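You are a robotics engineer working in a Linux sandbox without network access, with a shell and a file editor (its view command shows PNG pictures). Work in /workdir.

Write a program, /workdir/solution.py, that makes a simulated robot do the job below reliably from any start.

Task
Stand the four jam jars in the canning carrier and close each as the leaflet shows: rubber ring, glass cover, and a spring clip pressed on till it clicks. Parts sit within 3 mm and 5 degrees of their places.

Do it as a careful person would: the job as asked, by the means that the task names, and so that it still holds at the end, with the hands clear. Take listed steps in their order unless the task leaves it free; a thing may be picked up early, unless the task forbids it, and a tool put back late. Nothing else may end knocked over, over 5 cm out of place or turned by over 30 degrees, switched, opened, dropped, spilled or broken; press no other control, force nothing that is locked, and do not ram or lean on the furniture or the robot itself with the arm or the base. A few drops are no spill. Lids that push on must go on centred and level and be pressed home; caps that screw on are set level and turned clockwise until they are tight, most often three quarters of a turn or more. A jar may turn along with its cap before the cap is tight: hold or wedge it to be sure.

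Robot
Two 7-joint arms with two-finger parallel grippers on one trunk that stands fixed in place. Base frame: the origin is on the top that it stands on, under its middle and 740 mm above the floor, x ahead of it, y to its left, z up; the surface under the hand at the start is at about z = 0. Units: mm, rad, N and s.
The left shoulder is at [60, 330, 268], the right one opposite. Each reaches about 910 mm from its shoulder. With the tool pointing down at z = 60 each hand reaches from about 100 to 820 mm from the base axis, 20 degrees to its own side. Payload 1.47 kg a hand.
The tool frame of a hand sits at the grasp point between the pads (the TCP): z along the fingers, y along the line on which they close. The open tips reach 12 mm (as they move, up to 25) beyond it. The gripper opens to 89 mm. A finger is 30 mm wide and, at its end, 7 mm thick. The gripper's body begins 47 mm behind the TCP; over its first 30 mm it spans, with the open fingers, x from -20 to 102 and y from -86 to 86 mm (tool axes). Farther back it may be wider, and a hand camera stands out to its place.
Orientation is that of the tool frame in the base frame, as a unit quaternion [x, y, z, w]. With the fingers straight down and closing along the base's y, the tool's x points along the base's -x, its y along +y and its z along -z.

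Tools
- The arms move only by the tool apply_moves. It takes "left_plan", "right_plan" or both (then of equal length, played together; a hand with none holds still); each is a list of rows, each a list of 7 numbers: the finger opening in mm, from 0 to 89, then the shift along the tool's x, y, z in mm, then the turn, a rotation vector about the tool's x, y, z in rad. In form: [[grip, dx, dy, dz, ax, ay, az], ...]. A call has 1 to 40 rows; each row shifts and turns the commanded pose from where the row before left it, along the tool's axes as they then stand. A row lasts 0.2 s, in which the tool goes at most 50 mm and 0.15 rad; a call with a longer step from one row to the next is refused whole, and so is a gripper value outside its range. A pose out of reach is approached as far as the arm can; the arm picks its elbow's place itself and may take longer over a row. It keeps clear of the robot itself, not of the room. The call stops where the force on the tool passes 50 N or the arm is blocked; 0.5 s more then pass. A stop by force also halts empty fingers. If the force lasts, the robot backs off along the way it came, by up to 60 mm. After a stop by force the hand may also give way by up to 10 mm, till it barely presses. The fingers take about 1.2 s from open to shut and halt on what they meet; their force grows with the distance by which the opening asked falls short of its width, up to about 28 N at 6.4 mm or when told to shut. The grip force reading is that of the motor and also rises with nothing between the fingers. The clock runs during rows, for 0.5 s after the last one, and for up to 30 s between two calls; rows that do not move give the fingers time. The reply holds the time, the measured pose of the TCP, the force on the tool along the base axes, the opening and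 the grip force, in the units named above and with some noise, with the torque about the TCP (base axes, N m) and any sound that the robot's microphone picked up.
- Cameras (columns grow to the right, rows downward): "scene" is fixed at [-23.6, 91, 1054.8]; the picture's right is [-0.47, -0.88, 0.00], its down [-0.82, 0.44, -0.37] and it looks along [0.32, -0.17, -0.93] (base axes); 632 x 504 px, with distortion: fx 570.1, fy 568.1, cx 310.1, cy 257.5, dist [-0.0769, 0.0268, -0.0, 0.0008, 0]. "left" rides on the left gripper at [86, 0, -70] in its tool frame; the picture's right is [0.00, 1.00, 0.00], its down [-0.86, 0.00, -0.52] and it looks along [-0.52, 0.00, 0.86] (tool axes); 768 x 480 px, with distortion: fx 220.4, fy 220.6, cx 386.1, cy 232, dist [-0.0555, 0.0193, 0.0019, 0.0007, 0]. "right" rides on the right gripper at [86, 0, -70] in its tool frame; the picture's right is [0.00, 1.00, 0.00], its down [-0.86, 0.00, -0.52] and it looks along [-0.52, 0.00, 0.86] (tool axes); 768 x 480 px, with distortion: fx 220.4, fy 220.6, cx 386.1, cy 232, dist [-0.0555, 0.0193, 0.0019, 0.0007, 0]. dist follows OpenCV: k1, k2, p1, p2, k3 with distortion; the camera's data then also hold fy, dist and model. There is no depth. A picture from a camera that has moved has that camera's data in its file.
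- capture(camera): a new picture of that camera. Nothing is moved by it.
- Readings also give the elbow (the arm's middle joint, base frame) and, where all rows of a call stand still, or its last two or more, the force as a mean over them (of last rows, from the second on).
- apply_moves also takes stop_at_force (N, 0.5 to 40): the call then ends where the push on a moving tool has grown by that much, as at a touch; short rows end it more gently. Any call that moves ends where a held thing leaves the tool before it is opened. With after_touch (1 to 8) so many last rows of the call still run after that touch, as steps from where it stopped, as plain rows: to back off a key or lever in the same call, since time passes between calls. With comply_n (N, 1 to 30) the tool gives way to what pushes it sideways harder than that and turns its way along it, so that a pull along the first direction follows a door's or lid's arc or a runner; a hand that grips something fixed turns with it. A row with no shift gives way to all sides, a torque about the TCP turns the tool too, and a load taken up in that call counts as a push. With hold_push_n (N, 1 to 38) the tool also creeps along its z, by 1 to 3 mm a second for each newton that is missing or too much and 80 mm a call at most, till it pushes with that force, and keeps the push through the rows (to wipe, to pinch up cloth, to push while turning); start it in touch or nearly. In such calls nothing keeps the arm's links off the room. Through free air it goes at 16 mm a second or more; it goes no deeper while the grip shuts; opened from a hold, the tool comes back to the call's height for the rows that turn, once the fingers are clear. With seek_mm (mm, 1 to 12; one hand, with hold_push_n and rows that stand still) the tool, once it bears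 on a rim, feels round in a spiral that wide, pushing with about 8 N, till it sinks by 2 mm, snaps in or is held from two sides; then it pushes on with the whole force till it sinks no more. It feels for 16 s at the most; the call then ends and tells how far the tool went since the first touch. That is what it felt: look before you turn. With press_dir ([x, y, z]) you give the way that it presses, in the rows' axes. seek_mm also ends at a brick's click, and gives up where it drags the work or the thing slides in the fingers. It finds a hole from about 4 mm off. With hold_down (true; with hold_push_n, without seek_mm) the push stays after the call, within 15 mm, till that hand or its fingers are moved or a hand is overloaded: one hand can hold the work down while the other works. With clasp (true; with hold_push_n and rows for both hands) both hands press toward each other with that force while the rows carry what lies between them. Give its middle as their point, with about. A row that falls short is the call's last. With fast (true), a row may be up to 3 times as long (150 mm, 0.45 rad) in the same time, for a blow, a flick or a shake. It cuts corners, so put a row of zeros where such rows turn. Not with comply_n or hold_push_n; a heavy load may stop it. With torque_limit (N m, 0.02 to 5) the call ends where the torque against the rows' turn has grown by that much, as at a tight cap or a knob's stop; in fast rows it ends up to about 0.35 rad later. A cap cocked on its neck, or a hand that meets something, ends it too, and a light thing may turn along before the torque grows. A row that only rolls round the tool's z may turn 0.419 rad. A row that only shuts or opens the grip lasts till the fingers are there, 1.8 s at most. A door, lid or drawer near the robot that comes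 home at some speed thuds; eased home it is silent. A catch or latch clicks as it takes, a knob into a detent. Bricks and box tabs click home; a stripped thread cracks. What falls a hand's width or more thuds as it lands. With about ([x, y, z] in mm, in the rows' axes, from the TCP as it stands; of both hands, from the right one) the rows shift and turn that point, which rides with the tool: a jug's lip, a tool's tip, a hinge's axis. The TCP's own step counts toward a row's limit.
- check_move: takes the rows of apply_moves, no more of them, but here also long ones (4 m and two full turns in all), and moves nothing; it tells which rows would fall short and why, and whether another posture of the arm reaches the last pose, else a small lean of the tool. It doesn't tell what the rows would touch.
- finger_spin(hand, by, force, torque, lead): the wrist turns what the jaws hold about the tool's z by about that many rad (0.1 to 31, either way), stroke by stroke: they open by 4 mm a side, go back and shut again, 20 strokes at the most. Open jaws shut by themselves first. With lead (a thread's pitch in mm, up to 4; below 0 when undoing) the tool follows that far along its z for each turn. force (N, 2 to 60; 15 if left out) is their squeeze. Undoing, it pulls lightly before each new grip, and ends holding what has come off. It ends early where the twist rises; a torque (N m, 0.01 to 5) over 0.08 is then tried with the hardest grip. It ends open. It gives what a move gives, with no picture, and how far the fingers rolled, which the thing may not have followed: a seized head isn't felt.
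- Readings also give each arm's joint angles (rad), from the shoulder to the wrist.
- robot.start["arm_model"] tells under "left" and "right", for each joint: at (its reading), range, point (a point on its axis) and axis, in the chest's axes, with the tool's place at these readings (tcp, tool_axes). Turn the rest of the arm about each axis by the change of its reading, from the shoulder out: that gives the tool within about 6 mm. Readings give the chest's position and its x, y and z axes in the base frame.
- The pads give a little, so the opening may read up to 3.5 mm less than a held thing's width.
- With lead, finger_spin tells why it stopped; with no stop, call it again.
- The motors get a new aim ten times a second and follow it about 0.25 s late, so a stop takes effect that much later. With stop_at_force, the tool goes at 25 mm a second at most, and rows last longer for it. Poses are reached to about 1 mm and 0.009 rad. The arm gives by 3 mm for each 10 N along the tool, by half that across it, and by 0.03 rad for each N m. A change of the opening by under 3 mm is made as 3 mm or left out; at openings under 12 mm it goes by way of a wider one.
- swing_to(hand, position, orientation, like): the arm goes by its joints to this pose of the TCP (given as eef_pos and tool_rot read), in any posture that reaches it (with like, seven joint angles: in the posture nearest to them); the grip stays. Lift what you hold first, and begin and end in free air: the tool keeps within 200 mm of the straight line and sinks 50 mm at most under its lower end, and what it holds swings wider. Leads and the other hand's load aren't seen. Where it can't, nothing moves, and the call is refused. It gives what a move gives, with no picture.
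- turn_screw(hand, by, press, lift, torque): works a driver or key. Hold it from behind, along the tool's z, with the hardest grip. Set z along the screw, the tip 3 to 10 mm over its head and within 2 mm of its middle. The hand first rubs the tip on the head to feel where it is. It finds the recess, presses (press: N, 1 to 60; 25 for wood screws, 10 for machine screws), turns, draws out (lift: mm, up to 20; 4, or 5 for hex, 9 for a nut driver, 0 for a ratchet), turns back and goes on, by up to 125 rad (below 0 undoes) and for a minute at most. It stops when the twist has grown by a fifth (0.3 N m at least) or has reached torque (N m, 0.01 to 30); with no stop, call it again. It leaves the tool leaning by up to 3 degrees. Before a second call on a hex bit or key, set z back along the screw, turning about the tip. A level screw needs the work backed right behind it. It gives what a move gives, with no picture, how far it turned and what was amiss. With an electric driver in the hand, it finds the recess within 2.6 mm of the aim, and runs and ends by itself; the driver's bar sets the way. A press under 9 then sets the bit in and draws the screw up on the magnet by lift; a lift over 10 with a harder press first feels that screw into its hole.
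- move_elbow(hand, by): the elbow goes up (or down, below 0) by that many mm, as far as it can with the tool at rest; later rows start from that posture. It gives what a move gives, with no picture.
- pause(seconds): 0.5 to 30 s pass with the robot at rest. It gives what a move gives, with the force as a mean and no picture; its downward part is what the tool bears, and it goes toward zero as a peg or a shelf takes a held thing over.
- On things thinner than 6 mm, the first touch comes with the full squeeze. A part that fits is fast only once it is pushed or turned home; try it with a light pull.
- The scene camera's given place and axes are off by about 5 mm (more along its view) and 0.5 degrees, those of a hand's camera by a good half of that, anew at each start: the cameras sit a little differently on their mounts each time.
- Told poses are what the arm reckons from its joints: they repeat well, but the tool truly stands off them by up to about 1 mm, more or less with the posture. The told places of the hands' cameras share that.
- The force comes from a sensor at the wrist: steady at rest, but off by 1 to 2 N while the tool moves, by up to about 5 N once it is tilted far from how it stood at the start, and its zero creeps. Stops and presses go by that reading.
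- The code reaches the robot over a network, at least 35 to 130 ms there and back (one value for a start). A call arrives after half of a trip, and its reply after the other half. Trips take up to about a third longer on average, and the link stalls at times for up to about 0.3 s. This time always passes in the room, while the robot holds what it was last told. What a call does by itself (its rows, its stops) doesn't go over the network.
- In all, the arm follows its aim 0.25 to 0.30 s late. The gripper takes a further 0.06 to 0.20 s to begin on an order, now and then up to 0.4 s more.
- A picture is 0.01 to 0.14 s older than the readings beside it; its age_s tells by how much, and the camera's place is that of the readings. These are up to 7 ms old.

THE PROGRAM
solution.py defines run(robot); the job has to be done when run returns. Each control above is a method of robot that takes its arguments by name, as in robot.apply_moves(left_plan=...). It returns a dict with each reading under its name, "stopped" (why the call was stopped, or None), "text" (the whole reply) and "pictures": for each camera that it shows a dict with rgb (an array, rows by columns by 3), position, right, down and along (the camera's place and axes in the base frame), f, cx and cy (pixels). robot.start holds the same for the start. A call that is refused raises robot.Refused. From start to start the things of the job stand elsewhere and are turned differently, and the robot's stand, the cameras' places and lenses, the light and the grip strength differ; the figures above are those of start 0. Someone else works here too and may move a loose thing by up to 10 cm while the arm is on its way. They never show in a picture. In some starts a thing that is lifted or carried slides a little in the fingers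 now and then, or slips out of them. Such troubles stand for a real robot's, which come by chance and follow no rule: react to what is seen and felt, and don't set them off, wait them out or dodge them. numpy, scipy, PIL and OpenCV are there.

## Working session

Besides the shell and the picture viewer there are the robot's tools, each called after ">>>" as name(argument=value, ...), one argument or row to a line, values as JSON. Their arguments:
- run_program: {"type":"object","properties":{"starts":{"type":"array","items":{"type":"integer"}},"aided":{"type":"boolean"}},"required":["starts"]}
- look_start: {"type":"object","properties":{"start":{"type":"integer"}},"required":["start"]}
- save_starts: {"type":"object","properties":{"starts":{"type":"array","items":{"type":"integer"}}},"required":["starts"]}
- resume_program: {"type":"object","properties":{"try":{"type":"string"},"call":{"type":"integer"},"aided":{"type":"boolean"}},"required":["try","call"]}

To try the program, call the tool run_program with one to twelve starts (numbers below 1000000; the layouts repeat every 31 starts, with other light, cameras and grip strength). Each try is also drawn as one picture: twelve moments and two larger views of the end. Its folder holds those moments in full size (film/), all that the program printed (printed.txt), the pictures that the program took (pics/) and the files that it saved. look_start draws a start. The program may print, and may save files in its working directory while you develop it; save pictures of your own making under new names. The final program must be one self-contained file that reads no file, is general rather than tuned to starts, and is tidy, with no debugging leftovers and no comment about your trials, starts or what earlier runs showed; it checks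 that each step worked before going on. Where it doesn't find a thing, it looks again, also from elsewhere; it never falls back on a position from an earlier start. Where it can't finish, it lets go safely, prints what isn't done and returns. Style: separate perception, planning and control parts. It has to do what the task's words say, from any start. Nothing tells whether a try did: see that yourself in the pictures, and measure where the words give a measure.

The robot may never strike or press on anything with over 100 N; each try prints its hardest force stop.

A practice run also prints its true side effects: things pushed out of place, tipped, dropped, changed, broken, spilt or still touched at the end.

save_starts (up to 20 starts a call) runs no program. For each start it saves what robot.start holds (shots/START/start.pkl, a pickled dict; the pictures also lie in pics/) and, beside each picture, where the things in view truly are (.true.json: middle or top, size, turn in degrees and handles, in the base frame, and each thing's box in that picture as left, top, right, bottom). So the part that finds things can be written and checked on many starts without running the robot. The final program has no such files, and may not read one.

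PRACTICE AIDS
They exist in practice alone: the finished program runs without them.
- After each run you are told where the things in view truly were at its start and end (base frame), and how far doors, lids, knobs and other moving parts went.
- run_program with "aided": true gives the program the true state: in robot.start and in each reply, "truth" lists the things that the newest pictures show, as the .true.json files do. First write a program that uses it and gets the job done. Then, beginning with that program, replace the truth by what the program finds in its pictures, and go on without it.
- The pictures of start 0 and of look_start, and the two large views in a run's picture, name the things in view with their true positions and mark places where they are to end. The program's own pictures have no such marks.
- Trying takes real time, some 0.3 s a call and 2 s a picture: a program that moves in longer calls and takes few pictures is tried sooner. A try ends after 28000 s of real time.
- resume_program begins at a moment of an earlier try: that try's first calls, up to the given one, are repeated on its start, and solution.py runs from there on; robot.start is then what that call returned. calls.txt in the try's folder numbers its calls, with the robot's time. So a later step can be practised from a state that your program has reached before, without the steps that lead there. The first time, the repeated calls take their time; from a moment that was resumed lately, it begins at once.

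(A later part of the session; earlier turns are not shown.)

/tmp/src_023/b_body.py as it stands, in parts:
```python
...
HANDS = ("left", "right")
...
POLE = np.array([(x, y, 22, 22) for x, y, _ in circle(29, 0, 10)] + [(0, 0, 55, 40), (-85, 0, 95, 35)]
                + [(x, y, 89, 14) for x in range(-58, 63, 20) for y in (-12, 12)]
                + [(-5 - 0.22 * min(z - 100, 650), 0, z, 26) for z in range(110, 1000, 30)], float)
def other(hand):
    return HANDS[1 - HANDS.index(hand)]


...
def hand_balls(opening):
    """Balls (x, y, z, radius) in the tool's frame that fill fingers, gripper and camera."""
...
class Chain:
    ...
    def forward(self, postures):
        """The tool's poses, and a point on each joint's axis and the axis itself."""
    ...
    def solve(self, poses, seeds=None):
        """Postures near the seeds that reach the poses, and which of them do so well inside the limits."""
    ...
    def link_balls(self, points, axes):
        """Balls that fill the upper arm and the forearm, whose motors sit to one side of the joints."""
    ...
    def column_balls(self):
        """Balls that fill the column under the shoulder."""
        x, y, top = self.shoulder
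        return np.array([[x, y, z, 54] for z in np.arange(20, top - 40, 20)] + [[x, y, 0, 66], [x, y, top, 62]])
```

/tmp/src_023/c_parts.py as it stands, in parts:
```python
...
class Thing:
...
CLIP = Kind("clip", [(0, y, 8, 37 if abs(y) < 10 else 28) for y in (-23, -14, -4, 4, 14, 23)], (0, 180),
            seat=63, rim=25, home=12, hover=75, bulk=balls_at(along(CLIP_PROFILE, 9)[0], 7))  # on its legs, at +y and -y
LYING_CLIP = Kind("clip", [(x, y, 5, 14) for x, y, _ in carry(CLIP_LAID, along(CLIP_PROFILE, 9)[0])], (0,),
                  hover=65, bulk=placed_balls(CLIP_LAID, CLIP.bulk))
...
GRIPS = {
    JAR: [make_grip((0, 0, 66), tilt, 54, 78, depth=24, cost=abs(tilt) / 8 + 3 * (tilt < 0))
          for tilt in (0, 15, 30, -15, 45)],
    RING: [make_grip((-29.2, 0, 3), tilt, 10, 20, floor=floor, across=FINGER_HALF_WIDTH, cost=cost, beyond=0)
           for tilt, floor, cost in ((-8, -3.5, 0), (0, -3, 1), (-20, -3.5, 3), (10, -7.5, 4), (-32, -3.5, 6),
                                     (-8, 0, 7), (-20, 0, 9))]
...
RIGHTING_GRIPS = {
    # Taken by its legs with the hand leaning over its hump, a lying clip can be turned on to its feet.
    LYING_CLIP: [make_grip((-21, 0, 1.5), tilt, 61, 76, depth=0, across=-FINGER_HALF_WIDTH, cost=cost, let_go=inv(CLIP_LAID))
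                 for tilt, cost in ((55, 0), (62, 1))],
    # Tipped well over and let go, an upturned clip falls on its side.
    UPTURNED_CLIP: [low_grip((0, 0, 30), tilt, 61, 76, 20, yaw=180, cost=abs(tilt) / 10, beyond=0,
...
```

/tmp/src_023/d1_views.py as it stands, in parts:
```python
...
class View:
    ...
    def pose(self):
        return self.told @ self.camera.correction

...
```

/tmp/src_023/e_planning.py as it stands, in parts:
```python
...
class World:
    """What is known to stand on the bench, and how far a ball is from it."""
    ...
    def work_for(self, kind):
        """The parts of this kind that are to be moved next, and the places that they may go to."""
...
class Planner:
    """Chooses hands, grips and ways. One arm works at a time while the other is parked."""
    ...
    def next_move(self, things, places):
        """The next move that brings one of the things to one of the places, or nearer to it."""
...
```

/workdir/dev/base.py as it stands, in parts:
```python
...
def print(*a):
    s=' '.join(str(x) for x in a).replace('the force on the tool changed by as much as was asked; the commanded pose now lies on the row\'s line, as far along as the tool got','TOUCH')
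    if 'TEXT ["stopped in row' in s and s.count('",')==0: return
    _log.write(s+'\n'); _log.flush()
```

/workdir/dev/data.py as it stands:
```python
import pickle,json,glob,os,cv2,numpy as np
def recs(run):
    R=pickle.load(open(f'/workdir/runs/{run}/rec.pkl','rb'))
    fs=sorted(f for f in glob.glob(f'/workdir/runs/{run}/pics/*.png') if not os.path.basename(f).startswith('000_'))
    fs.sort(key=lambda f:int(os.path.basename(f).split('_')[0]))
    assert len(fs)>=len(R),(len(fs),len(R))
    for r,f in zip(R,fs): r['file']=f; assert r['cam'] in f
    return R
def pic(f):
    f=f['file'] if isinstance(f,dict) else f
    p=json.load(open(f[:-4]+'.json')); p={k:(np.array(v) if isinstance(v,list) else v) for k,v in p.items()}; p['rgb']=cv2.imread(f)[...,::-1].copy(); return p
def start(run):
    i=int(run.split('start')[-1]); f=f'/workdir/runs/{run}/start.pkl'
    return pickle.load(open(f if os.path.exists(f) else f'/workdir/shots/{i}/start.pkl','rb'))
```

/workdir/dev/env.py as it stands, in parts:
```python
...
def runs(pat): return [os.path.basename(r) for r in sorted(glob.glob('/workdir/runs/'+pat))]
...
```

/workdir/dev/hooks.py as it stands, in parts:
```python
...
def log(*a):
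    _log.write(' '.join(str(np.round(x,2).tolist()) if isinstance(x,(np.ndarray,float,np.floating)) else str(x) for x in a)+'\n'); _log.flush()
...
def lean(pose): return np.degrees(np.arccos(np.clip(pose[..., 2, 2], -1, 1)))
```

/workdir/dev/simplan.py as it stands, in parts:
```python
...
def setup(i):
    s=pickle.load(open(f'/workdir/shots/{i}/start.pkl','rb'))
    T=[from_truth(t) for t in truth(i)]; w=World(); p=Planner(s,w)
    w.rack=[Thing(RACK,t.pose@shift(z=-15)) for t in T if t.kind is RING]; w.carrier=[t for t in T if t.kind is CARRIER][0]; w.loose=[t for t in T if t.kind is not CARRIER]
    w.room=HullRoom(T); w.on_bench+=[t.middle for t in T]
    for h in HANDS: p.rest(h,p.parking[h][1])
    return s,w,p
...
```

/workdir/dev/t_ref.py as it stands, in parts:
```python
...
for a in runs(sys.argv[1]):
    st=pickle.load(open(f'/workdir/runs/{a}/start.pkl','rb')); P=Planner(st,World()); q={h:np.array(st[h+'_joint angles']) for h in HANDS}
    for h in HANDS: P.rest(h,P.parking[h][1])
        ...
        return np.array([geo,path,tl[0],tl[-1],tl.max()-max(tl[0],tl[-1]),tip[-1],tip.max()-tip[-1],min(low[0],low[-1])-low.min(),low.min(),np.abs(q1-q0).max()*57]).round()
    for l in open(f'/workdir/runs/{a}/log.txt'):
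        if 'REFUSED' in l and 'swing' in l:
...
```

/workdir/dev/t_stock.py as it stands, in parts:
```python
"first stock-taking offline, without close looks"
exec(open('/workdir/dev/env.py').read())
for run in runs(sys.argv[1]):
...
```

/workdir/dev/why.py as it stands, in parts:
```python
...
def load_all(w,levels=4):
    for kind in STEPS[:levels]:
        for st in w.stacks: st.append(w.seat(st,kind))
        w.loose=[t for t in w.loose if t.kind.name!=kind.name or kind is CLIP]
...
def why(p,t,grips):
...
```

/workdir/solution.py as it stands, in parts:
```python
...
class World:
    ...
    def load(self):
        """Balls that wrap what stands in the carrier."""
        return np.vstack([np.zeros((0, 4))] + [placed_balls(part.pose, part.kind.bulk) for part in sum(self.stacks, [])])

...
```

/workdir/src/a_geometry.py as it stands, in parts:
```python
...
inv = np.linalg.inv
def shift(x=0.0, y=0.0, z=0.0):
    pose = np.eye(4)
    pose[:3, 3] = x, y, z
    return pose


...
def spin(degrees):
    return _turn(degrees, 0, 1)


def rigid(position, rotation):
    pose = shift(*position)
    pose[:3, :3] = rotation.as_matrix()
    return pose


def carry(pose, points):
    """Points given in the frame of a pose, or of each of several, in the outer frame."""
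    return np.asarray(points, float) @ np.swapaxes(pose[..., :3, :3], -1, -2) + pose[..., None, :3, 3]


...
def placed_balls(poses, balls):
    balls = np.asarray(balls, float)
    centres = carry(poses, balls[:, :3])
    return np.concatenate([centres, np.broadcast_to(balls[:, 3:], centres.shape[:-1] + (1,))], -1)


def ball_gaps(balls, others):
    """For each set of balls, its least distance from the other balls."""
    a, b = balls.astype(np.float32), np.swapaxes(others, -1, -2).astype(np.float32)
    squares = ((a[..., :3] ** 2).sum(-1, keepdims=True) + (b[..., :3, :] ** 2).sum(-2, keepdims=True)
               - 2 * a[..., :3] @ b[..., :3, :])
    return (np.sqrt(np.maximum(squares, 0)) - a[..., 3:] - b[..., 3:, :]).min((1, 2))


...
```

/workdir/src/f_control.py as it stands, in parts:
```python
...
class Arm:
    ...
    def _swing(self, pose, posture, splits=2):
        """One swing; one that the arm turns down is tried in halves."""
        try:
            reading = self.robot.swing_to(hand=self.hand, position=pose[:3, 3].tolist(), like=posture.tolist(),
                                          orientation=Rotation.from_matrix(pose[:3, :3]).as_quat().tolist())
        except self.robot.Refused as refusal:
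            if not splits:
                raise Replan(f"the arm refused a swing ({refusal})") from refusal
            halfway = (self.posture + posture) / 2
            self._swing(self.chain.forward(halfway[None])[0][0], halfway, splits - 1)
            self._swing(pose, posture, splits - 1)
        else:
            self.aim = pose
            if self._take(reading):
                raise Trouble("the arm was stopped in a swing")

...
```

View /workdir/runs/023_start70/film.png

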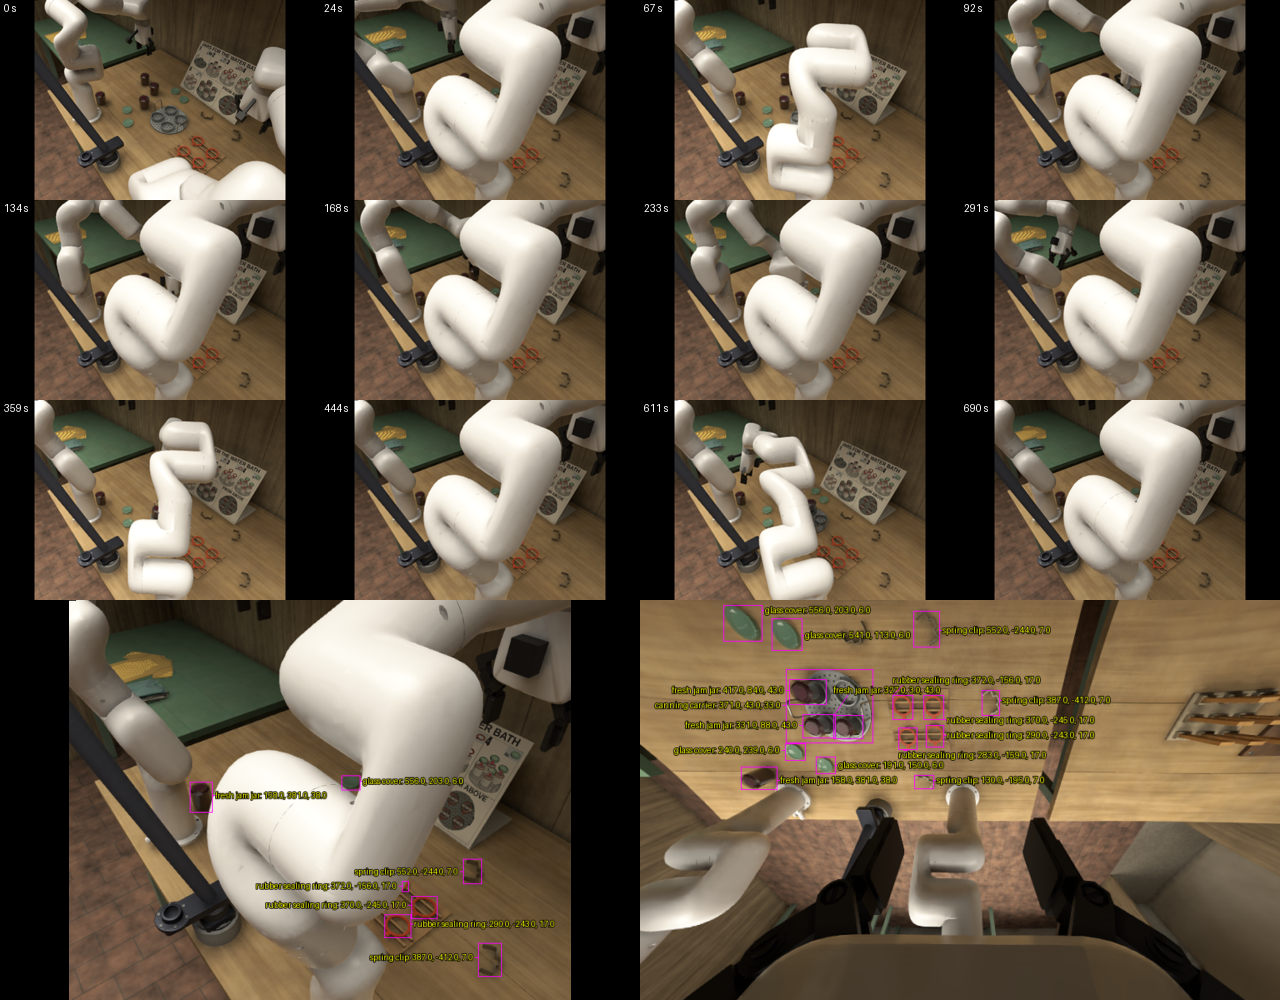

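```bash
cd /workdir && python3 - <<'EOF'
import pickle,glob,re,collections
D,rest=pickle.load(open(glob.glob('/workdir/runs/019*/probe.pkl')[0],'rb'))
print(len(D),D[0].keys())
C=collections.Counter(); ex={}
for d in D:
    k=re.sub(r'-?[0-9.]+','#',d['text']); k=re.sub(r'(#, )+#','#',k); C[k]+=1; ex[k]=d['text']
for k,n in C.most_common(9): print(n,ex[k][:700],'\n')
EOF
grep -n -A32 "probe.pkl" runs/019_start0/solution.py | head -5; grep -n -B30 "probe.pkl" runs/019_start0/solution.py | cut -c1-240 | tail -32
```

```text
420 dict_keys(['name', 'g', 'line', 'text', 'q'])
172 left hand would fall short: row 30, 31, 32, 33, 34, 35, 36, 37, 38, 39 (row 30: the arm would meet the robot's body; short by 5.0 mm and 0.0 rad; no clear posture reaches the last pose from here) 

81 every row is in reach 

72 left hand would fall short: row 22, 23, 24, 25, 26, 27, 28, 29, 30, 31, 32, 33, 34, 35, 36, 37, 38, 39 (row 22: the arm would meet the other arm; short by 6.0 mm and 0.0 rad; no clear posture reaches the last pose from here) 

42 left hand would fall short: row 31, 32, 33, 34, 35, 36, 37, 38, 39 (row 31: the arm would meet the robot's body; short by 7.0 mm and 0.0 rad; no clear posture reaches the last pose from here; it does with the tool turned by [0.279, 0.401, 0.192] rad about the base axes) 

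34 left hand would fall short: row 26, 27, 28, 29, 30, 31, 32, 33, 34, 35, 36, 37, 38, 39 (row 26: joint 2, 4 at its end (1 is at the shoulder); short by 5.0 mm and 0.0 rad; no clear posture reaches the last pose from here) 

12 left hand would fall short: row 2, 3, 4, 5, 6, 7, 8, 9, 10, 11, 12, 13, 14, 15, 16, 17, 18, 19, 20, 21, 22, 23, 24, 25, 26, 27, 28, 29, 30, 31, 32, 33, 34, 35, 36, 37, 38, 39 (row 2: the arm would meet the robot's body; short by 5.0 mm and 0.052 rad; another posture of the arm reaches the last pose) 

3 left hand would fall short: row 20, 21, 22, 23, 24, 25, 26, 27, 28, 29, 30, 31, 32, 33, 34, 35, 36, 37, 38, 39 (row 20: joint 7 at its end (1 is at the shoulder); short by 6.0 mm and 0.017 rad; another posture of the arm reaches the last pose) 

2 left hand would fall short: row 32, 33, 34, 35, 36, 37, 38, 39 (row 32: the arm would meet the other arm; short by 6.0 mm and 0.0 rad; no clear posture reaches the last pose from here; it does with the tool turned by [-0.192, 0.454, -0.192] rad about the base axes) 

1 left hand would fall short: row 1, 2, 3, 4, 5, 6, 7, 8, 9, 10, 11, 12, 13, 14, 15, 16, 17, 18, 19, 20, 21, 22, 23, 24, 25, 26, 27, 28, 29, 30, 31, 32, 33, 34, 35, 36, 37, 38, 39 (row 1: the arm is stretched; short by 54.0 mm and 1.012 rad; no clear posture reaches the last pose from here) 

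1743:    pickle.dump((out,P.resting),open('probe.pkl','wb')); pickle.dump({k:v for k,v in robot.start.items() if k!='pictures'},open('start.pkl','wb'))
1713-        pts=np.array([t.pose[:2,3] for t in things]+[(60,330),(60,-330),(-200,330),(-200,-330)],np.float32)
1714-        from scipy.spatial import ConvexHull
1715-        s.m=m; s.eq=ConvexHull(pts).equations; s.rings=np.array([t.pose[:2,3] for t in things if t.kind is RING])
1716-    def gaps(s,b): return s.m-(b[...,:2]@s.eq[:,:2].T+s.eq[:,2]).max(-1)-b[...,3]
1717-    def bare_around(s,p): return np.minimum(40-(p@s.eq[:,:2].T+s.eq[:,2]).max(-1), np.abs(p[:,None]-s.rings).max(-1).min(1)-42)
1718-def start_number(): return int(os.getcwd().split('start')[-1])
1719-def shots_truth(i):
1720-    out={}
1721-    for c in ('scene','left','right'):
1722-        for t in json.load(open(f'/workdir/shots/{i%31}/pics/000_{c}.true.json'))['things']: out[(t['name'],tuple(t['centre']))]=t
1723-    return list(out.values())
1724-def note(*a): pass
1725-
1726-import re
1727-def run(robot):
1728-    job=Job(Spy(robot)); R=robot; rs=np.random.RandomState(1); out=[]
1729-    def rows_to(a,b,g):
1730-        w=inv(a)@b; return [g,*w[:3,3].tolist(),*Rotation.from_matrix(w[:3,:3]).as_rotvec().tolist()]
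1731-    job.world.room=None; job.arm('left'); job.arm('right'); job.arm('left'); arm=job.arms['left']; P=job.planner; ch=P.chains['left']
1732-    for name,c,home in (('other',(60,-330),(300,-150)),('pole',(0,0),(300,100)),('own',(60,330),(330,330))):
1733-        arm.look_from((shift(*home,200)@DOWNWARD)[None])
1734-        for g in (88.,20.):
1735-            arm.fingers(g); n=0
1736-            while n<70:
1737-                b={'other':rs.uniform(-10,80),'pole':rs.uniform(-40,80),'own':rs.uniform(-100,80)}[name]; d=spin(b)[:2,0]
1738-                a=shift(*(c+235*d),rs.choice([25,25,65,100,170]))@spin(rs.uniform(-180,180))@DOWNWARD@pitch(rs.choice([0,0,15,30,45,55,-15,-30]))
1739-                line=np.array([shift(*(-4*k*d))@a for k in range(39)]); q,good=ch.solve(line[:1],arm.posture[None])
1740-                if not good[0] or P.gaps('left',q,hand_balls(88))[0]<10 : continue
1741-                n+=1; r=R.check_move(left_plan=[rows_to(arm.aim,a,g)]+[rows_to(line[0],line[1],g)]*38)
1742-                out.append(dict(name=name,g=g,line=line,text=r['text'],q=q[0]))
1743:    pickle.dump((out,P.resting),open('probe.pkl','wb')); pickle.dump({k:v for k,v in robot.start.items() if k!='pictures'},open('start.pkl','wb'))
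```

```bash
cd /workdir && cat > dev/t_ref2.py <<'EOF'
exec(open('/workdir/dev/env.py').read())
import re,ast
for a in runs(sys.argv[1]):
    st=pickle.load(open(f'/workdir/runs/{a}/start.pkl','rb')); P=Planner(st,World()); seen=set()
    for h in HANDS: P.rest(h,P.parking[h][1])
    w=88
    for l in open(f'/workdir/runs/{a}/log.txt'):
        m=re.search(r' w ([0-9.]+) [0-9.]+ t ',l); w=float(m[1]) if m else w
        if 'REFUSED' in l and 'swing' in l:
            k=ast.literal_eval(l[l.index('{'):]); h=k['hand']; key=(h,tuple(np.round(k['orientation'],2)),tuple(np.round(k['position'])))
            if key in seen: continue
            seen.add(key); ch=P.chains[h]; T,pt,ax=ch.forward(np.array([k['like']])); own=placed_balls(T,hand_balls(w)); L=ch.link_balls(pt,ax); R=P.resting[other(h)]
            def near(A,B):
                d=np.linalg.norm(A[0,:,None,:3]-B[:,:3],axis=2)-A[0,:,None,3]-B[:,3]; i,j=np.unravel_index(d.argmin(),d.shape); return '%.0f(%d:%s)'%(d.min(),i-A.shape[1],B[j,:3].round().astype(int).tolist())
            print(a[-2:],l.split()[0],h[0],T[0,:3,3].round(),'x',T[0,:3,0],'z',T[0,:3,2],'w',w,'| hand-other',near(own,R),'link-other',near(L,R),'hand-col',near(own,ch.column_balls()),'link-col',near(L[:,7:],ch.column_balls()),'pole',near(np.concatenate([own,L],1),POLE))
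EOF
python3 dev/t_ref2.py '023*' | sed 's/  */ /g'
```

```text
68 664 r [ 485. -572. 91.] x [ 0.57 -0.08 0.82] z [ 0.81 -0.11 -0.57] w 76.4 | hand-other 725(-7:[60, 258, 268]) link-other 420(-15:[60, 258, 268]) hand-col 200(-7:[60, -330, 268]) link-col 152(-4:[60, -330, 268]) pole 227(-15:[-34, 0, 230])
70 182 r [159. 382. 169.] x [-0.84 0.48 0.26] z [-0.22 0.13 -0.97] w 78.1 | hand-other 8(-32:[60, 330, 220]) link-other 59(-7:[25, 254, 349]) hand-col 574(-31:[60, -330, 268]) link-col 265(-4:[60, -330, 268]) pole 112(-10:[-60, 0, 350])
70 190 r [159. 382. 169.] x [ 0.84 -0.48 -0.26] z [-0.22 0.13 -0.97] w 78.1 | hand-other 8(-15:[60, 330, 220]) link-other 59(-7:[25, 254, 349]) hand-col 574(-14:[60, -330, 268]) link-col 265(-4:[60, -330, 268]) pole 112(-10:[-60, 0, 350])
70 199 r [159. 383. 170.] x [-0.61 0.35 0.71] z [-0.61 0.35 -0.71] w 78.1 | hand-other 10(-45:[60, 330, 160]) link-other 109(-8:[60, 258, 268]) hand-col 564(-7:[60, -330, 268]) link-col 253(-4:[60, -330, 268]) pole 158(-10:[-67, 0, 380])
70 211 l [159. 383. 170.] x [-0.61 0.35 0.71] z [-0.61 0.35 -0.71] w 77.5 | hand-other 500(-31:[60, -258, 268]) link-other 403(-14:[25, -254, 349]) hand-col 10(-45:[60, 330, 160]) link-col 102(-7:[60, 330, 268]) pole 185(-14:[-53, 0, 320])
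70 221 l [159. 381. 170.] x [-0.18 -0.68 0.71] z [-0.18 -0.68 -0.71] w 77.5 | hand-other 560(-5:[60, -258, 268]) link-other 392(-12:[25, -254, 349]) hand-col 13(-28:[60, 330, 160]) link-col 104(-1:[60, 330, 268]) pole 171(-11:[-86, 0, 470])
70 224 l [161. 382. 189.] x [ 0.32 -0.79 0.52] z [-0.32 -0.61 -0.73] w 77.5 | hand-other 556(-4:[60, -258, 268]) link-other 388(-14:[25, -254, 349]) hand-col 13(-28:[60, 330, 200]) link-col 124(-1:[60, 330, 268]) pole 174(-11:[-86, 0, 470])
70 260 l [159. 383. 170.] x [-0.5 0.5 0.71] z [-0.5 0.5 -0.71] w 77.5 | hand-other 460(-7:[60, -258, 268]) link-other 406(-15:[60, -258, 268]) hand-col 8(-33:[60, 330, 200]) link-col 85(-7:[60, 330, 268]) pole 190(-15:[-40, 0, 260])
70 499 r [173. 371. 167.] x [-0.68 0.54 0.5 ] z [-0.46 0.22 -0.86] w 78.1 | hand-other 19(-45:[60, 330, 160]) link-other 99(-8:[338, 287, 508]) hand-col 564(-31:[60, -330, 268]) link-col 258(-4:[60, -330, 268]) pole 150(-10:[-67, 0, 380])
92 325 l [ 149. -345. 95.] x [ 0.94 0.01 -0.34] z [-0.34 -0. -0.94] w 20.0 | hand-other 10(-6:[60, -330, 180]) link-other 50(-8:[60, -258, 268]) hand-col 572(-11:[60, 330, 268]) link-col 260(-4:[60, 330, 268]) pole 119(-10:[-60, 0, 350])
92 328 l [ 159. -327. 96.] x [ 0.95 0.01 -0.31] z [-0.31 -0. -0.95] w 20.0 | hand-other 17(-6:[60, -330, 180]) link-other 53(-8:[60, -258, 268]) hand-col 556(-11:[60, 330, 268]) link-col 254(-4:[60, 330, 268]) pole 130(-10:[-67, 0, 380])
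92 387 r [ 153. -345. 96.] x [ 0.85 0.01 -0.53] z [-0.53 -0.01 -0.85] w 20.0 | hand-other 514(-11:[60, 258, 268]) link-other 391(-14:[25, 254, 349]) hand-col 14(-47:[60, -330, 80]) link-col 48(-7:[60, -330, 268]) pole 177(-14:[-53, 0, 320])
92 399 l [ 153. -345. 96.] x [ 0.85 0.01 -0.53] z [-0.53 -0.01 -0.85] w 20.0 | hand-other 14(-47:[60, -330, 80]) link-other 84(-7:[60, -258, 268]) hand-col 578(-31:[60, 330, 140]) link-col 266(-4:[60, 330, 268]) pole 133(-10:[-53, 0, 320])
```

```bash
cd /workdir && cat > dev/t_self3.py <<'EOF'
__name__='x'; exec(open('/workdir/dev/t_self.py').read())
def col(y,top=268,r=54): return np.array([[60,y,z,r] for z in np.arange(0,top+1,10)])
for name,y in (('other',-330.2),('own',329.8)):
  rows=[]
  for b in B:
    if b['name']==name and b['row']>1 and 'meet' in b['why']:
        short=float(re.search(r'short by ([0-9.]+) mm',b['text'])[1]); k=b['row']-1; T=b['line'][k].copy(); d=b['line'][0,:3,3]-b['line'][1,:3,3]; T[:3,3]+=d/4*short
        tool,pt,ax=ch.forward(b['qs'][k-1:k]); H=hand_balls(b['g']); own=placed_balls(T,H); L=ch.link_balls(pt,ax)[0]
        g=np.hypot(own[:,0]-60,own[:,1]-y)-own[:,3]+np.maximum(0,own[:,2]-268); i=g.argmin(); gl=(np.hypot(L[7:,0]-60,L[7:,1]-y)-L[7:,3]+np.maximum(0,L[7:,2]-268)).min()
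        c=carry(inv(T),[(60,y,own[i,2])])[0]
        rows.append((b['why'][-4:],b['g'],round(g[i]),H[i,:3].round().astype(int).tolist(),round(own[i,2]),round(np.degrees(np.arctan2(own[i,1]-y,own[i,0]-60))),round(gl)))
  print(name)
  for r in sorted(rows,key=lambda r:(r[0],r[3][2]//20,r[3][0]>50,r[1],r[4]))[::2]: print(' ',*r,end=' |')
  print()
EOF
python3 dev/t_self3.py | sed 's/, /,/g; s/  */ /g'
```

```text
other
 arm 20.0 71 [0,0,-245] 270 22 102 | arm 88.0 79 [0,0,-245] 270 22 108 | arm 88.0 65 [0,0,-245] 277 -8 99 | arm 88.0 102 [0,0,-160] 283 12 130 | arm 20.0 101 [0,18,-115] 140 61 169 | arm 20.0 101 [0,-18,-115] 165 53 165 | arm 20.0 79 [0,18,-115] 211 35 189 | arm 20.0 74 [0,-18,-115] 215 44 190 | arm 88.0 90 [0,-18,-115] 180 53 179 | arm 20.0 72 [-40,0,-85] 110 43 126 | arm 20.0 96 [-40,0,-85] 185 61 238 | arm 20.0 148 [-40,0,-85] 242 82 332 | arm 20.0 84 [-40,0,-85] 242 26 240 | arm 88.0 77 [-40,0,-85] 110 55 129 | arm 88.0 112 [-40,0,-85] 150 78 226 | arm 88.0 74 [-40,0,-85] 185 -13 155 | arm 20.0 137 [0,25,-78] 238 77 337 | arm 88.0 82 [0,-71,-65] 90 30 155 | arm 88.0 63 [0,71,-65] 128 46 118 | arm 88.0 107 [0,-71,-65] 233 44 319 | arm 88.0 127 [0,-71,-65] 235 38 343 | arm 20.0 86 [94,10,-74] 139 48 232 | arm 20.0 59 [94,-10,-74] 174 83 255 | arm 20.0 65 [94,10,-74] 211 48 240 | arm 20.0 121 [94,-10,-74] 244 67 365 | arm 20.0 98 [94,-10,-74] 281 49 339 | arm 88.0 63 [94,-10,-74] 139 74 232 | arm 88.0 59 [94,10,-74] 211 29 223 | arm 88.0 66 [94,-10,-74] 266 19 308 | arm 88.0 92 [94,10,-74] 281 43 318 | arm 20.0 81 [0,37,-53] 207 35 251 | arm 88.0 82 [0,69,-49] 213 52 294 | arm 20.0 70 [0,-35,-37] 97 53 184 | arm 88.0 64 [12,48,9] 102 66 225 | arm 88.0 102 [-12,-48,9] 164 65 308 | arm 88.0 108 [12,48,9] 168 83 357 | arm 88.0 92 [12,48,9] 172 79 337 | body 20.0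 152 [0,-18,-115] 140 24 175 | body 20.0 82 [0,18,-115] 140 28 114 | body 20.0 77 [-40,0,-85] 150 -3 134 | body 88.0 74 [-40,0,-85] 150 14 122 | body 88.0 110 [0,-71,-65] 90 -12 130 | body 88.0 71 [0,71,-65] 122 19 179 | body 88.0 69 [0,71,-65] 157 30 189 | body 88.0 63 [0,71,-65] 165 43 189 | body 88.0 86 [0,-71,-65] 235 9 283 | body 20.0 69 [94,-10,-74] 176 91 181 | body 20.0 73 [94,-10,-74] 184 62 202 | body 88.0 71 [94,10,-74] 99 10 154 | body 88.0 58 [94,-10,-74] 161 92 212 | body 88.0 80 [94,-10,-74] 184 36 213 | body 20.0 80 [0,-37,-53] 151 5 164 | body 88.0 74 [0,69,-49] 148 26 226 | body 20.0 73 [0,35,-37] 126 48 223 | body 88.0 84 [12,-48,9] 70 16 236 | body 88.0 69 [-12,-48,9] 168 22 266 | body 20.0 82 [-12,-14,22] 52 38 185 | body 20.0 85 [-12,-14,22] 87 21 218 | body 20.0 71 [12,14,22] 163 23 302 |
own
 body 20.0 83 [0,-18,-115] 131 -30 106 | body 20.0 126 [0,18,-115] 140 19 147 | body 20.0 122 [-40,0,-85] 110 13 140 | body 20.0 81 [-40,0,-85] 242 2 108 | body 20.0 66 [-40,0,-85] 255 36 104 | body 20.0 67 [-40,0,-85] 255 -70 108 | body 20.0 70 [-40,0,-85] 262 -44 142 | body 88.0 129 [-40,0,-85] 110 63 148 | body 88.0 73 [-40,0,-85] 255 73 108 | body 88.0 73 [-40,0,-85] 255 -65 108 | body 20.0 64 [0,25,-78] 215 -22 130 | body 20.0 72 [0,-25,-78] 238 38 112 | body 20.0 64 [0,25,-78] 245 -68 116 | body 20.0 73 [0,25,-78] 248 53 114 | body 20.0 67 [0,-25,-78] 248 -44 115 | body 20.0 71 [0,25,-78] 248 13 107 | body 88.0 105 [0,71,-65] 90 30 148 | body 88.0 105 [0,-71,-65] 90 73 140 | body 88.0 72 [0,71,-65] 103 19 85 | body 88.0 70 [0,-71,-65] 122 -21 121 | body 88.0 59 [0,71,-65] 138 -77 95 | body 88.0 69 [0,71,-65] 157 -25 106 | body 88.0 67 [0,71,-65] 165 -35 101 | body 88.0 69 [0,-71,-65] 165 58 97 | body 88.0 63 [0,-71,-65] 208 -52 148 | body 88.0 57 [0,-71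,-65] 227 -50 151 | body 88.0 56 [0,-71,-65] 233 41 110 | body 88.0 55 [0,71,-65] 233 61 132 | body 20.0 74 [94,10,-74] 99 24 143 | body 20.0 100 [94,10,-74] 161 -52 154 | body 20.0 66 [94,-10,-74] 176 -19 141 | body 20.0 71 [94,-10,-74] 219 67 195 | body 20.0 59 [94,-10,-74] 266 -66 185 | body 88.0 95 [94,10,-74] 161 -49 152 | body 88.0 122 [94,10,-74] 174 -86 157 | body 88.0 66 [94,10,-74] 176 -9 152 | body 88.0 57 [94,-10,-74] 217 38 93 | body 88.0 63 [94,-10,-74] 244 99 137 | body 88.0 73 [94,10,-74] 266 -28 154 | body 20.0 83 [0,-37,-53] 146 28 124 | body 20.0 77 [0,37,-53] 221 48 136 | body 88.0 80 [0,-69,-49] 93 9 167 | body 88.0 71 [0,-69,-49] 135 1 155 | body 88.0 61 [0,69,-49] 205 -64 186 | body 20.0 80 [0,35,-37] 91 -60 115 | body 20.0 81 [0,-35,-37] 132 66 146 | body 88.0 83 [-12,48,9] 63 31 156 | body 88.0 77 [-12,-48,9] 94 26 115 | body 88.0 64 [12,-48,9] 102 -86 202 | body 88.0 64 [12,-48,9] 172 -20 227 | body 88.0 71 [12,-48,9] 172 77 225 | body 20.0 78 [-12,-14,22] 52 53 152 | body 20.0 83 [-12,-14,22] 52 25 154 | body 20.0 68 [-12,-14,22] 157 -40 167 | body 20.0 74 [12,-14,22] 163 4 229 |
```

```bash
cd /workdir && cat dev/why.py | cut -c1-300; python3 - <<'EOF'
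import pickle,numpy as np
s=pickle.load(open('/workdir/runs/023_start70/start.pkl','rb')); print(np.array(s['arm_model']['left']['range']).T)
EOF
```

```text
"why.py: which limit keeps each grip from a part"
exec(open('/workdir/dev/simplan.py').read().split("if __name__")[0])
def load_all(w,levels=4):
    for kind in STEPS[:levels]:
        for st in w.stacks: st.append(w.seat(st,kind))
        w.loose=[t for t in w.loose if t.kind.name!=kind.name or kind is CLIP]
def parts(p,hand,postures,balls,without,on_bench=False):
    chain=p.chains[hand]; tool,points,axes=chain.forward(postures)
    own,links=placed_balls(tool,balls),chain.link_balls(points,axes); body=np.concatenate([own,links],1)
    ob=own[...,2]-own[...,3]+np.where(on_bench&(balls[:,3]<10),TRANSIT_MARGIN,0)
    return dict(world=p.world.gaps(body,without),bench=ob.min(1),lee=p.leeway(hand,postures),pole=ball_gaps(body,POLE)-5,other=ball_gaps(body,p.resting[other(hand)])-5,col=ball_gaps(own,chain.column_balls()),self=ball_gaps(own,links[:,:4]))
def why(p,t,grips):
    for g in grips:
        for h in HANDS:
            c=p.chains[h]; best=None
            for turn in t.kind.turns:
                con=(t.pose@spin(turn)@g.hold)[None]; lo,ok=c.solve(con)
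                if not ok[0]: continue
                hi,ok=c.solve(shift(z=t.kind.hover)@con,lo)
                if not ok[0]: continue
                a=parts(p,h,lo,np.vstack([hand_balls(g.opening),hand_balls(g.width)]),[t],True); b=parts(p,h,hi,loaded_hand(g.opening,t.kind,g.hold),[t])
                m=min(min(v[0] for v in a.values())+1,min(v[0] for v in b.values())-3)
                if best is None or m>best[0]: best=m,turn,{k:round(v[0]) for k,v in a.items() if v[0]<4},{k:round(v[0]) for k,v in b.items() if v[0]<8}
            if best and best[0]>-25: print(h,'w',g.width,'tilt',round(180-lean(g.hold)),'z',g.hold[:2,2].round(1),round(best[0]),*best[1:])
if __name__=='__main__':
    s,w,p=setup(11); load_all(w); t=Thing(LYING_CLIP,shift(181,-312)); w.loose=[t]
    why(p,t,GRIPS[LYING_CLIP])
[[-3.05433 -2.02458 -3.05433 -0.05236 -3.05433 -1.65806 -3.05433]
 [ 3.05433  2.05949  3.05433  3.15905  3.05433  3.10669  3.05433]]
```

```bash
cd /workdir && cat > dev/t_self4.py <<'EOF'
__name__='x'; exec(open('/workdir/dev/t_self.py').read())
S=[]
for b in B:
    if b['row']>1 and 'meet' in b['why']:
        short=float(re.search(r'short by ([0-9.]+) mm',b['text'])[1]); k=b['row']-1; T=b['line'][k].copy(); d=b['line'][0,:3,3]-b['line'][1,:3,3]; T[:3,3]+=d/4*short
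        q,_=ch.solve(T[None],b['qs'][k-1:k]); tool,pt,ax=ch.forward(q); S.append(dict(b,T=T,L=ch.link_balls(pt,ax)[0],q=q[0]))
ZS=[0,60,120,180,240,300]
def terms(s,p):
    H=hand_balls(s['g']); H[[15,16,32,33],3]+=p[6]*(s['g']>50)+p[7]*(s['g']<50); H[-5:,3]+=p[8]; H[41,3]+=p[9]; H[34:36,3]+=p[10]; H[36:41,3]+=p[11]
    own=placed_balls(s['T'],H); out=[]
    for y in (329.8,-330.2):
        out.append((np.hypot(np.hypot(own[:,0]-60,own[:,1]-y),np.maximum(0,own[:,2]-268))-own[:,3]-np.interp(own[:,2],ZS,p[:6])).min())
    L=s['L'][None]
    out+=[ball_gaps(L[:,7:],ch.column_balls())[0]-p[12],ball_gaps(L,rest['right'])[0]-p[13],ball_gaps(own[None],rest['right'][:15])[0]-p[14],ball_gaps(L,POLE)[0]-p[15],ball_gaps(own[None],POLE)[0]-p[16],ball_gaps(np.r_[own,s['L'][[7,13]]][None],L[:,:4])[0]-p[17]]
    return np.array(out)
p0=np.r_[83,83,75,70,65,65,np.zeros(6),17,0,0,0,0,0]
r=least_squares(lambda p:np.r_[[terms(s,p).min() for s in S],0.1*(p-p0)],p0,loss='soft_l1',f_scale=3,diff_step=None,x_scale=10,method='trf',jac=lambda p,f=lambda p:np.r_[[terms(s,p).min() for s in S],0.1*(p-p0)]:np.array([f(p+e)-f(p-e) for e in np.eye(len(p))]).T/2,max_nfev=15)
print(r.x.round(0)); T=np.array([terms(s,r.x) for s in S])
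for j,n in enumerate('owncol othercol fore-col link-other hand-other link-pole hand-pole hand-upper'.split()):
    m=T.argmin(1)==j
    if m.any(): print(n,m.sum(),np.percentile(T.min(1)[m],[0,10,25,50,75,90,100]).round())
for s,t in zip(S,T):
    if abs(t.min())>12: print(s['name'],s['why'][-4:],s['g'],s['T'][:3,3].round(),'tilt',round(180-lean(s['T'])),t.round(),s['q'].round(1))
EOF
python3 dev/t_self4.py | sed 's/  */ /g' | head -48
```

```text
[ 73. 84. 73. 70. 72. 60. -10. 0. -9. 2. -14. -18. 26. 5. 12. -22. -3. -6.]
owncol 66 [-12. -5. -3. -0. 2. 6. 15.]
othercol 54 [-12. -8. -3. 1. 4. 11. 125.]
fore-col 46 [-34. -15. -7. 1. 1. 4. 52.]
link-other 13 [-8. -7. -4. -0. 5. 19. 67.]
hand-other 53 [-13. -7. -4. 0. 4. 9. 140.]
link-pole 2 [-14. -12. -8. -2. 5. 9. 11.]
hand-pole 38 [-18. -11. -6. -1. 8. 62. 116.]
other arm 88.0 [ 189. -225. 170.] tilt 15 [423. 34. 196. 116. -13. 204. 198. 318.] [ 1.2 0.4 0.1 1.7 0.2 1.1 -1.9]
other body 88.0 [ 217. -269. 170.] tilt 0 [453. 24. 210. 76. 34. 178. 240. 335.] [ 1.3 0.6 -0. 1.4 0. 1.1 -2.7]
other body 88.0 [ 242. -316. 25.] tilt 0 [496. 36. 223. 44. 89. 147. 242. 347.] [ 1.3 0.9 -0. 1.2 0. 1. -2.8]
other arm 88.0 [ 117. -228. 100.] tilt 45 [322. -12. 151. 37. 2. 81. 48. 267.] [ 1.4 0.3 0.1 2.2 -1.7 0.4 2.1]
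other arm 88.0 [ 156. -206. 100.] tilt 0 [414. 26. 176. 54. 15. 145. 171. 299.] [ 1.3 0.4 0.1 1.9 -0. 0.8 -0. ]
other arm 20.0 [ 127. -162. 65.] tilt 30 [376. 44. 203. 22. 28. 160. 129. 327.] [ 1.3 0.7 0. 1.6 0.2 1.4 -2.8]
other arm 20.0 [ 126. -162. 100.] tilt 0 [376. 55. 159. 73. 22. 120. 121. 279.] [ 1.4 0.3 0.1 2.1 -0. 0.8 1.1]
other arm 20.0 [ 165. -230. 100.] tilt 15 [462. 17. 211. 30. 24. 161. 208. 337.] [ 1.3 0.7 0.1 1.4 -0. 1.3 0.1]
other body 20.0 [ 247. -242. 25.] tilt 0 [430. 74. 195. 67. 86. 174. 184. 320.] [ 1.3 0.7 -0. 1.7 0. 0.8 -2.7]
other arm 20.0 [ 140. -149. 170.] tilt 30 [354. 68. 153. 78. 14. 65. 97. 271.] [ 1.5 0.1 0.1 2.2 -0.7 0.9 1.9]
other body 20.0 [ 216. -327. 100.] tilt 0 [507. 37. 227. 41. 62. 144. 253. 350.] [ 1.3 0.9 -0. 1.1 0. 1.1 -2.8]
pole body 88.0 [162. -88. 170.] tilt 30 [259. 128. 116. 204. 70. 107. 59. 167.] [ 1. -0.3 0.4 2.6 -0.6 0.4 -1.9]
pole body 88.0 [215. -21. 100.] tilt 15 [251. 199. 139. 216. 167. 220. 116. 243.] [ 1. 0.1 0.1 2.3 0.2 0.9 -2.6]
pole body 88.0 [ 86. 4. 100.] tilt 15 [220. 149. 127. 157. 106. 86. -13. 221.] [ 1.4 -0.1 0.1 2.5 0. 1. 0. ]
pole body 88.0 [ 99. -74. 170.] tilt 15 [240. 137. 121. 190. 79. 79. 18. 197.] [ 1.4 -0.3 0.2 2.6 -0.2 0.7 -2.3]
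pole body 88.0 [99. 11. 65.] tilt 55 [ 44. 241. -34. 321. 215. 162. 1. 87.] [ 2.5 -2.1 -1.8 3.1 0.7 -1.3 -2.5]
pole body 88.0 [205. 86. 25.] tilt 0 [136. 284. 52. 302. 270. 190. 83. 102.] [ 0.9 -0.1 0.1 2.9 0.1 0.4 -2.4]
pole body 88.0 [115. 28. 65.] tilt 30 [172. 205. 126. 203. 185. 174. 14. 211.] [ 1.1 0.1 0.1 2.5 0.4 1. -2.7]
pole body 88.0 [182. -59. 100.] tilt 55 [281. 156. 186. 220. 153. 198. 108. 303.] [ 0.9 0.6 0.1 1.8 0.5 1.6 -2.7]
pole body 88.0 [ 205. -106. 100.] tilt 45 [336. 125. 201. 176. 128. 195. 144. 322.] [ 1. 0.6 0.1 1.6 0.4 1.6 -2.7]
pole body 88.0 [134. 61. 65.] tilt 30 [143. 247. 111. 253. 222. 202. 39. 181.] [ 0.9 -0. 0.1 2.6 0.5 1. -2.7]
pole body 20.0 [108. -75. 65.] tilt 45 [154. 146. 111. 162. 117. 37. -18. 127.] [ 0.8 0. 0.7 2.7 -2.2 0.4 2.6]
pole body 20.0 [172. -21. 100.] tilt 55 [264. 210. 168. 245. 184. 204. 70. 275.] [ 0.9 0.4 0.1 2. 0.5 1.5 -2.7]
pole body 20.0 [193. -77. 170.] tilt 15 [294. 160. 162. 174. 109. 206. 128. 282.] [ 1.1 0.1 0.1 2.1 0.1 1.2 -2.6]
pole body 20.0 [188. 20. 170.] tilt 30 [230. 255. 141. 275. 199. 225. 109. 227.] [ 0.9 -0.1 0.1 2.3 0.4 1.3 -2.5]
pole body 20.0 [225. -70. 170.] tilt 15 [303. 186. 162. 205. 140. 227. 153. 281.] [ 1. 0.1 0.1 2.1 0.2 1.2 -2.5]
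pole body 20.0 [ 80. 140. 100.] tilt 55 [ 87. 296. 113. 190. 233. -14. 13. 161.] [ 1.7 -0. 0.3 2.6 -0.5 1.4 2.9]
own body 88.0 [180. 230. 65.] tilt 30 [ 5. 454. -18. 391. 433. 199. 218. 56.] [ 0. -0.7 0.1 3.1 0.6 1.1 0.6]
own body 88.0 [222. 424. 170.] tilt 0 [ 15. 619. 32. 371. 550. 179. 374. 66.] [-0.3 -1.1 -0.2 3. -0.2 1.3 -2.9]
own body 88.0 [154. 192. 65.] tilt 45 [ 1. 417. -24. 394. 377. 203. 179. 58.] [ 0.1 -0.6 -0. 3.1 0.8 1.1 -2.6]
own body 88.0 [199. 244. 100.] tilt 30 [ 7. 469. -16. 380. 405. 185. 231. 60.] [-0.2 -1.1 0.1 3.1 0.5 1.3 -2.2]
own body 88.0 [102. 230. 100.] tilt 45 [-12. 303. 57. 257. 227. 90. 45. 78.] [ 1.3 -0.4 0.4 2.9 -0.1 1.4 2.8]
own body 88.0 [231. 338. 65.] tilt 55 [ 5. 564. -12. 395. 541. 231. 308. 88.] [-0.6 -0.3 -0.5 3. 0.7 1.1 -2.8]
own body 88.0 [ 44. 173. 100.] tilt 55 [ -3. 367. -14. 406. 326. 221. 93. 55.] [ 0.8 -0.5 -0.2 3.1 0.6 1.3 -2.7]
own body 88.0 [196. 297. 170.] tilt 15 [ -6. 515. -15. 347. 450. 137. 262. -11.] [-0.6 -1.9 0.3 3.1 0.5 1.8 1.8]
own body 20.0 [128. 229. 100.] tilt 15 [ 4. 448. -15. 401. 394. 212. 184. 38.] [ 0.3 -1.4 0.4 3.1 0.5 1.5 0.6]
own body 20.0 [199. 219. 65.] tilt 15 [ 37. 441. 12. 397. 402. 212. 196. 65.] [ 0.4 -0.6 0.2 3. 0.3 0.9 -2.9]
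```

```bash
cd /workdir && grep -n -E "MOVE|STOCK|TROUBLE|EXAM|PRESS" runs/023_start85/log.txt | tail -22 | cut -c1-200; cat > dev/t_85.py <<'EOF'
__name__='x'; exec(open('/workdir/dev/why.py').read().split("if __name__=='__main__':\n    s,w")[0])
s,w,p=setup(23); load_all(w); t=Thing(LYING_CLIP,shift(139,-146)@spin(162)@shift(18)); w.loose=[t]; p.working='left'
why(p,t,GRIPS[LYING_CLIP]); print('righting'); why(p,t,RIGHTING_GRIPS[LYING_CLIP])
m=p.next_move(*w.work_for(CLIP)); print(m and (m.hand,m.cost,m.place.pose[:2,3]))
EOF
python3 dev/t_85.py | head -30
```

```text
856:MOVE right cover [457.0, 172.0, 0.0] -> seat [206.0, 201.0, 76.0] tilt 0 w 55 cost 2.55 cpu 0.22
918:MOVE left cover [567.0, 111.0, 0.0] -> seat [121.0, 199.0, 76.0] tilt 15 w 55 cost 6.13 cpu 0.38
980:MOVE left clip [517.0, 306.0, 0.0] -> spot [430.0, 540.0, 0.0] tilt 55 w 61 cost 3.01 cpu 3.16
1024:MOVE left clip [430.0, 541.0, 0.0] -> seat [211.0, 114.0, 63.0] tilt 0 w 21.6 cost 0.3 cpu 0.05
1115:PRESS True max 22.1
1119:MOVE left clip [540.0, 30.0, 0.0] -> spot [430.0, 540.0, 0.0] tilt 55 w 61 cost 3.77 cpu 3.95
1141:TROUBLE a clip slipped out of the fingers
1185:STOCK True [('clip', 93, -83, 0, 83), ('clip', 440, -282, 0, 76), ('clip', 594, 126, 0, 176)] carrier [166.73, 157.91] 92.23 leaflet [624.81, 234.03]
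1186:MOVE right clip [444.0, -264.0, 0.0] -> spot [520.0, -75.0, 0.0] tilt 55 w 61 cost 4.85 cpu 2.06
1233:MOVE left clip [518.0, -77.0, 0.0] -> seat [126.0, 114.0, 63.0] tilt 0 w 21.6 cost 1.61 cpu 0.04
1327:PRESS True max 22.2
1331:MOVE left clip [95.0, -65.0, 0.0] -> spot [415.0, 270.0, 0.0] tilt 0 w 61 cost 7.3 cpu 31.0
1353:TROUBLE a clip slipped out of the fingers
1397:STOCK True [('clip', 139, -146, 0, -18), ('clip', 594, 126, 0, 176)] carrier [166.73, 157.91] 92.23 leaflet [624.81, 234.03]
1398:MOVE right clip [576.0, 127.0, 0.0] -> spot [415.0, 270.0, 0.0] tilt 0 w 61 cost 5.7 cpu 23.06
1448:MOVE right clip [414.0, 270.0, 0.0] -> spot [430.0, -285.0, 0.0] tilt 55 w 61 cost 2.17 cpu 2.16
1492:MOVE right clip [430.0, -286.0, 0.0] -> seat [205.0, 200.0, 63.0] tilt 0 w 21.6 cost 0.42 cpu 0.04
1587:PRESS True max 20.9
1591:NOMOVE [('clip', [139.0, -146.0])]
1680:STOCK True [('clip', 139, -146, 0, -18)] carrier [166.73, 157.91] 92.23 leaflet [624.81, 234.03]
1681:NOMOVE [('clip', [139.0, -146.0])]
1682:TROUBLE no clip was found that can be brought to its place
left w 61 tilt 0 z [ 0. -0.] 18 0 {} {}
left w 61 tilt 0 z [0. 0.] 18 0 {} {}
left w 61 tilt 15 z [ 0.3 -0. ] 19 0 {} {}
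left w 61 tilt 15 z [-0.3  0. ] 19 0 {} {}
left w 61 tilt 15 z [-0.3 -0. ] 19 0 {} {}
left w 61 tilt 15 z [0.3 0. ] 19 0 {} {}
left w 10.5 tilt 0 z [ 0. -0.] 18 0 {} {}
left w 10.5 tilt 0 z [-0.  0.] 18 0 {} {}
left w 61 tilt 30 z [ 0.5 -0. ] 19 0 {} {}
right w 61 tilt 30 z [ 0.5 -0. ] 12 0 {} {}
left w 61 tilt 30 z [-0.5  0. ] 19 0 {} {}
right w 61 tilt 30 z [-0.5  0. ] 3 0 {} {'world': 6}
left w 61 tilt 30 z [-0.5 -0. ] 19 0 {} {}
right w 61 tilt 30 z [-0.5 -0. ] 2 0 {} {'world': 5}
left w 61 tilt 30 z [0.5 0. ] 19 0 {} {}
right w 61 tilt 30 z [0.5 0. ] 12 0 {} {}
left w 10.5 tilt 15 z [0.  0.3] 19 0 {} {}
left w 10.5 tilt 15 z [-0.   0.3] 19 0 {} {}
right w 10.5 tilt 15 z [-0.   0.3] 19 0 {} {}
left w 61 tilt 45 z [ 0.7 -0. ] 19 0 {} {}
right w 61 tilt 45 z [ 0.7 -0. ] 19 0 {} {}
left w 61 tilt 45 z [-0.7  0. ] -12 0 {'pole': -13} {'pole': -8}
right w 61 tilt 45 z [-0.7  0. ] 5 0 {} {'pole': 8}
left w 10.5 tilt 30 z [0.  0.5] 19 0 {} {}
left w 10.5 tilt 30 z [-0.   0.5] 19 0 {} {}
right w 10.5 tilt 30 z [-0.   0.5] 19 0 {} {}
left w 10.5 tilt 45 z [0.  0.7] 19 0 {} {}
left w 3 tilt 0 z [ 0. -0.] 18 0 {} {}
left w 3 tilt 0 z [0. 0.] 18 0 {} {}
left w 3 tilt 0 z [ 0. -0.] -6 0 {'other': -7} {'other': -1}Traceback (most recent call last):
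  File "/workdir/dev/t_85.py", line 4, in <module>
    m=p.next_move(*w.work_for(CLIP)); print(m and (m.hand,m.cost,m.place.pose[:2,3]))
  File "<string>", line 1322, in next_move
IndexError: list index out of range
```

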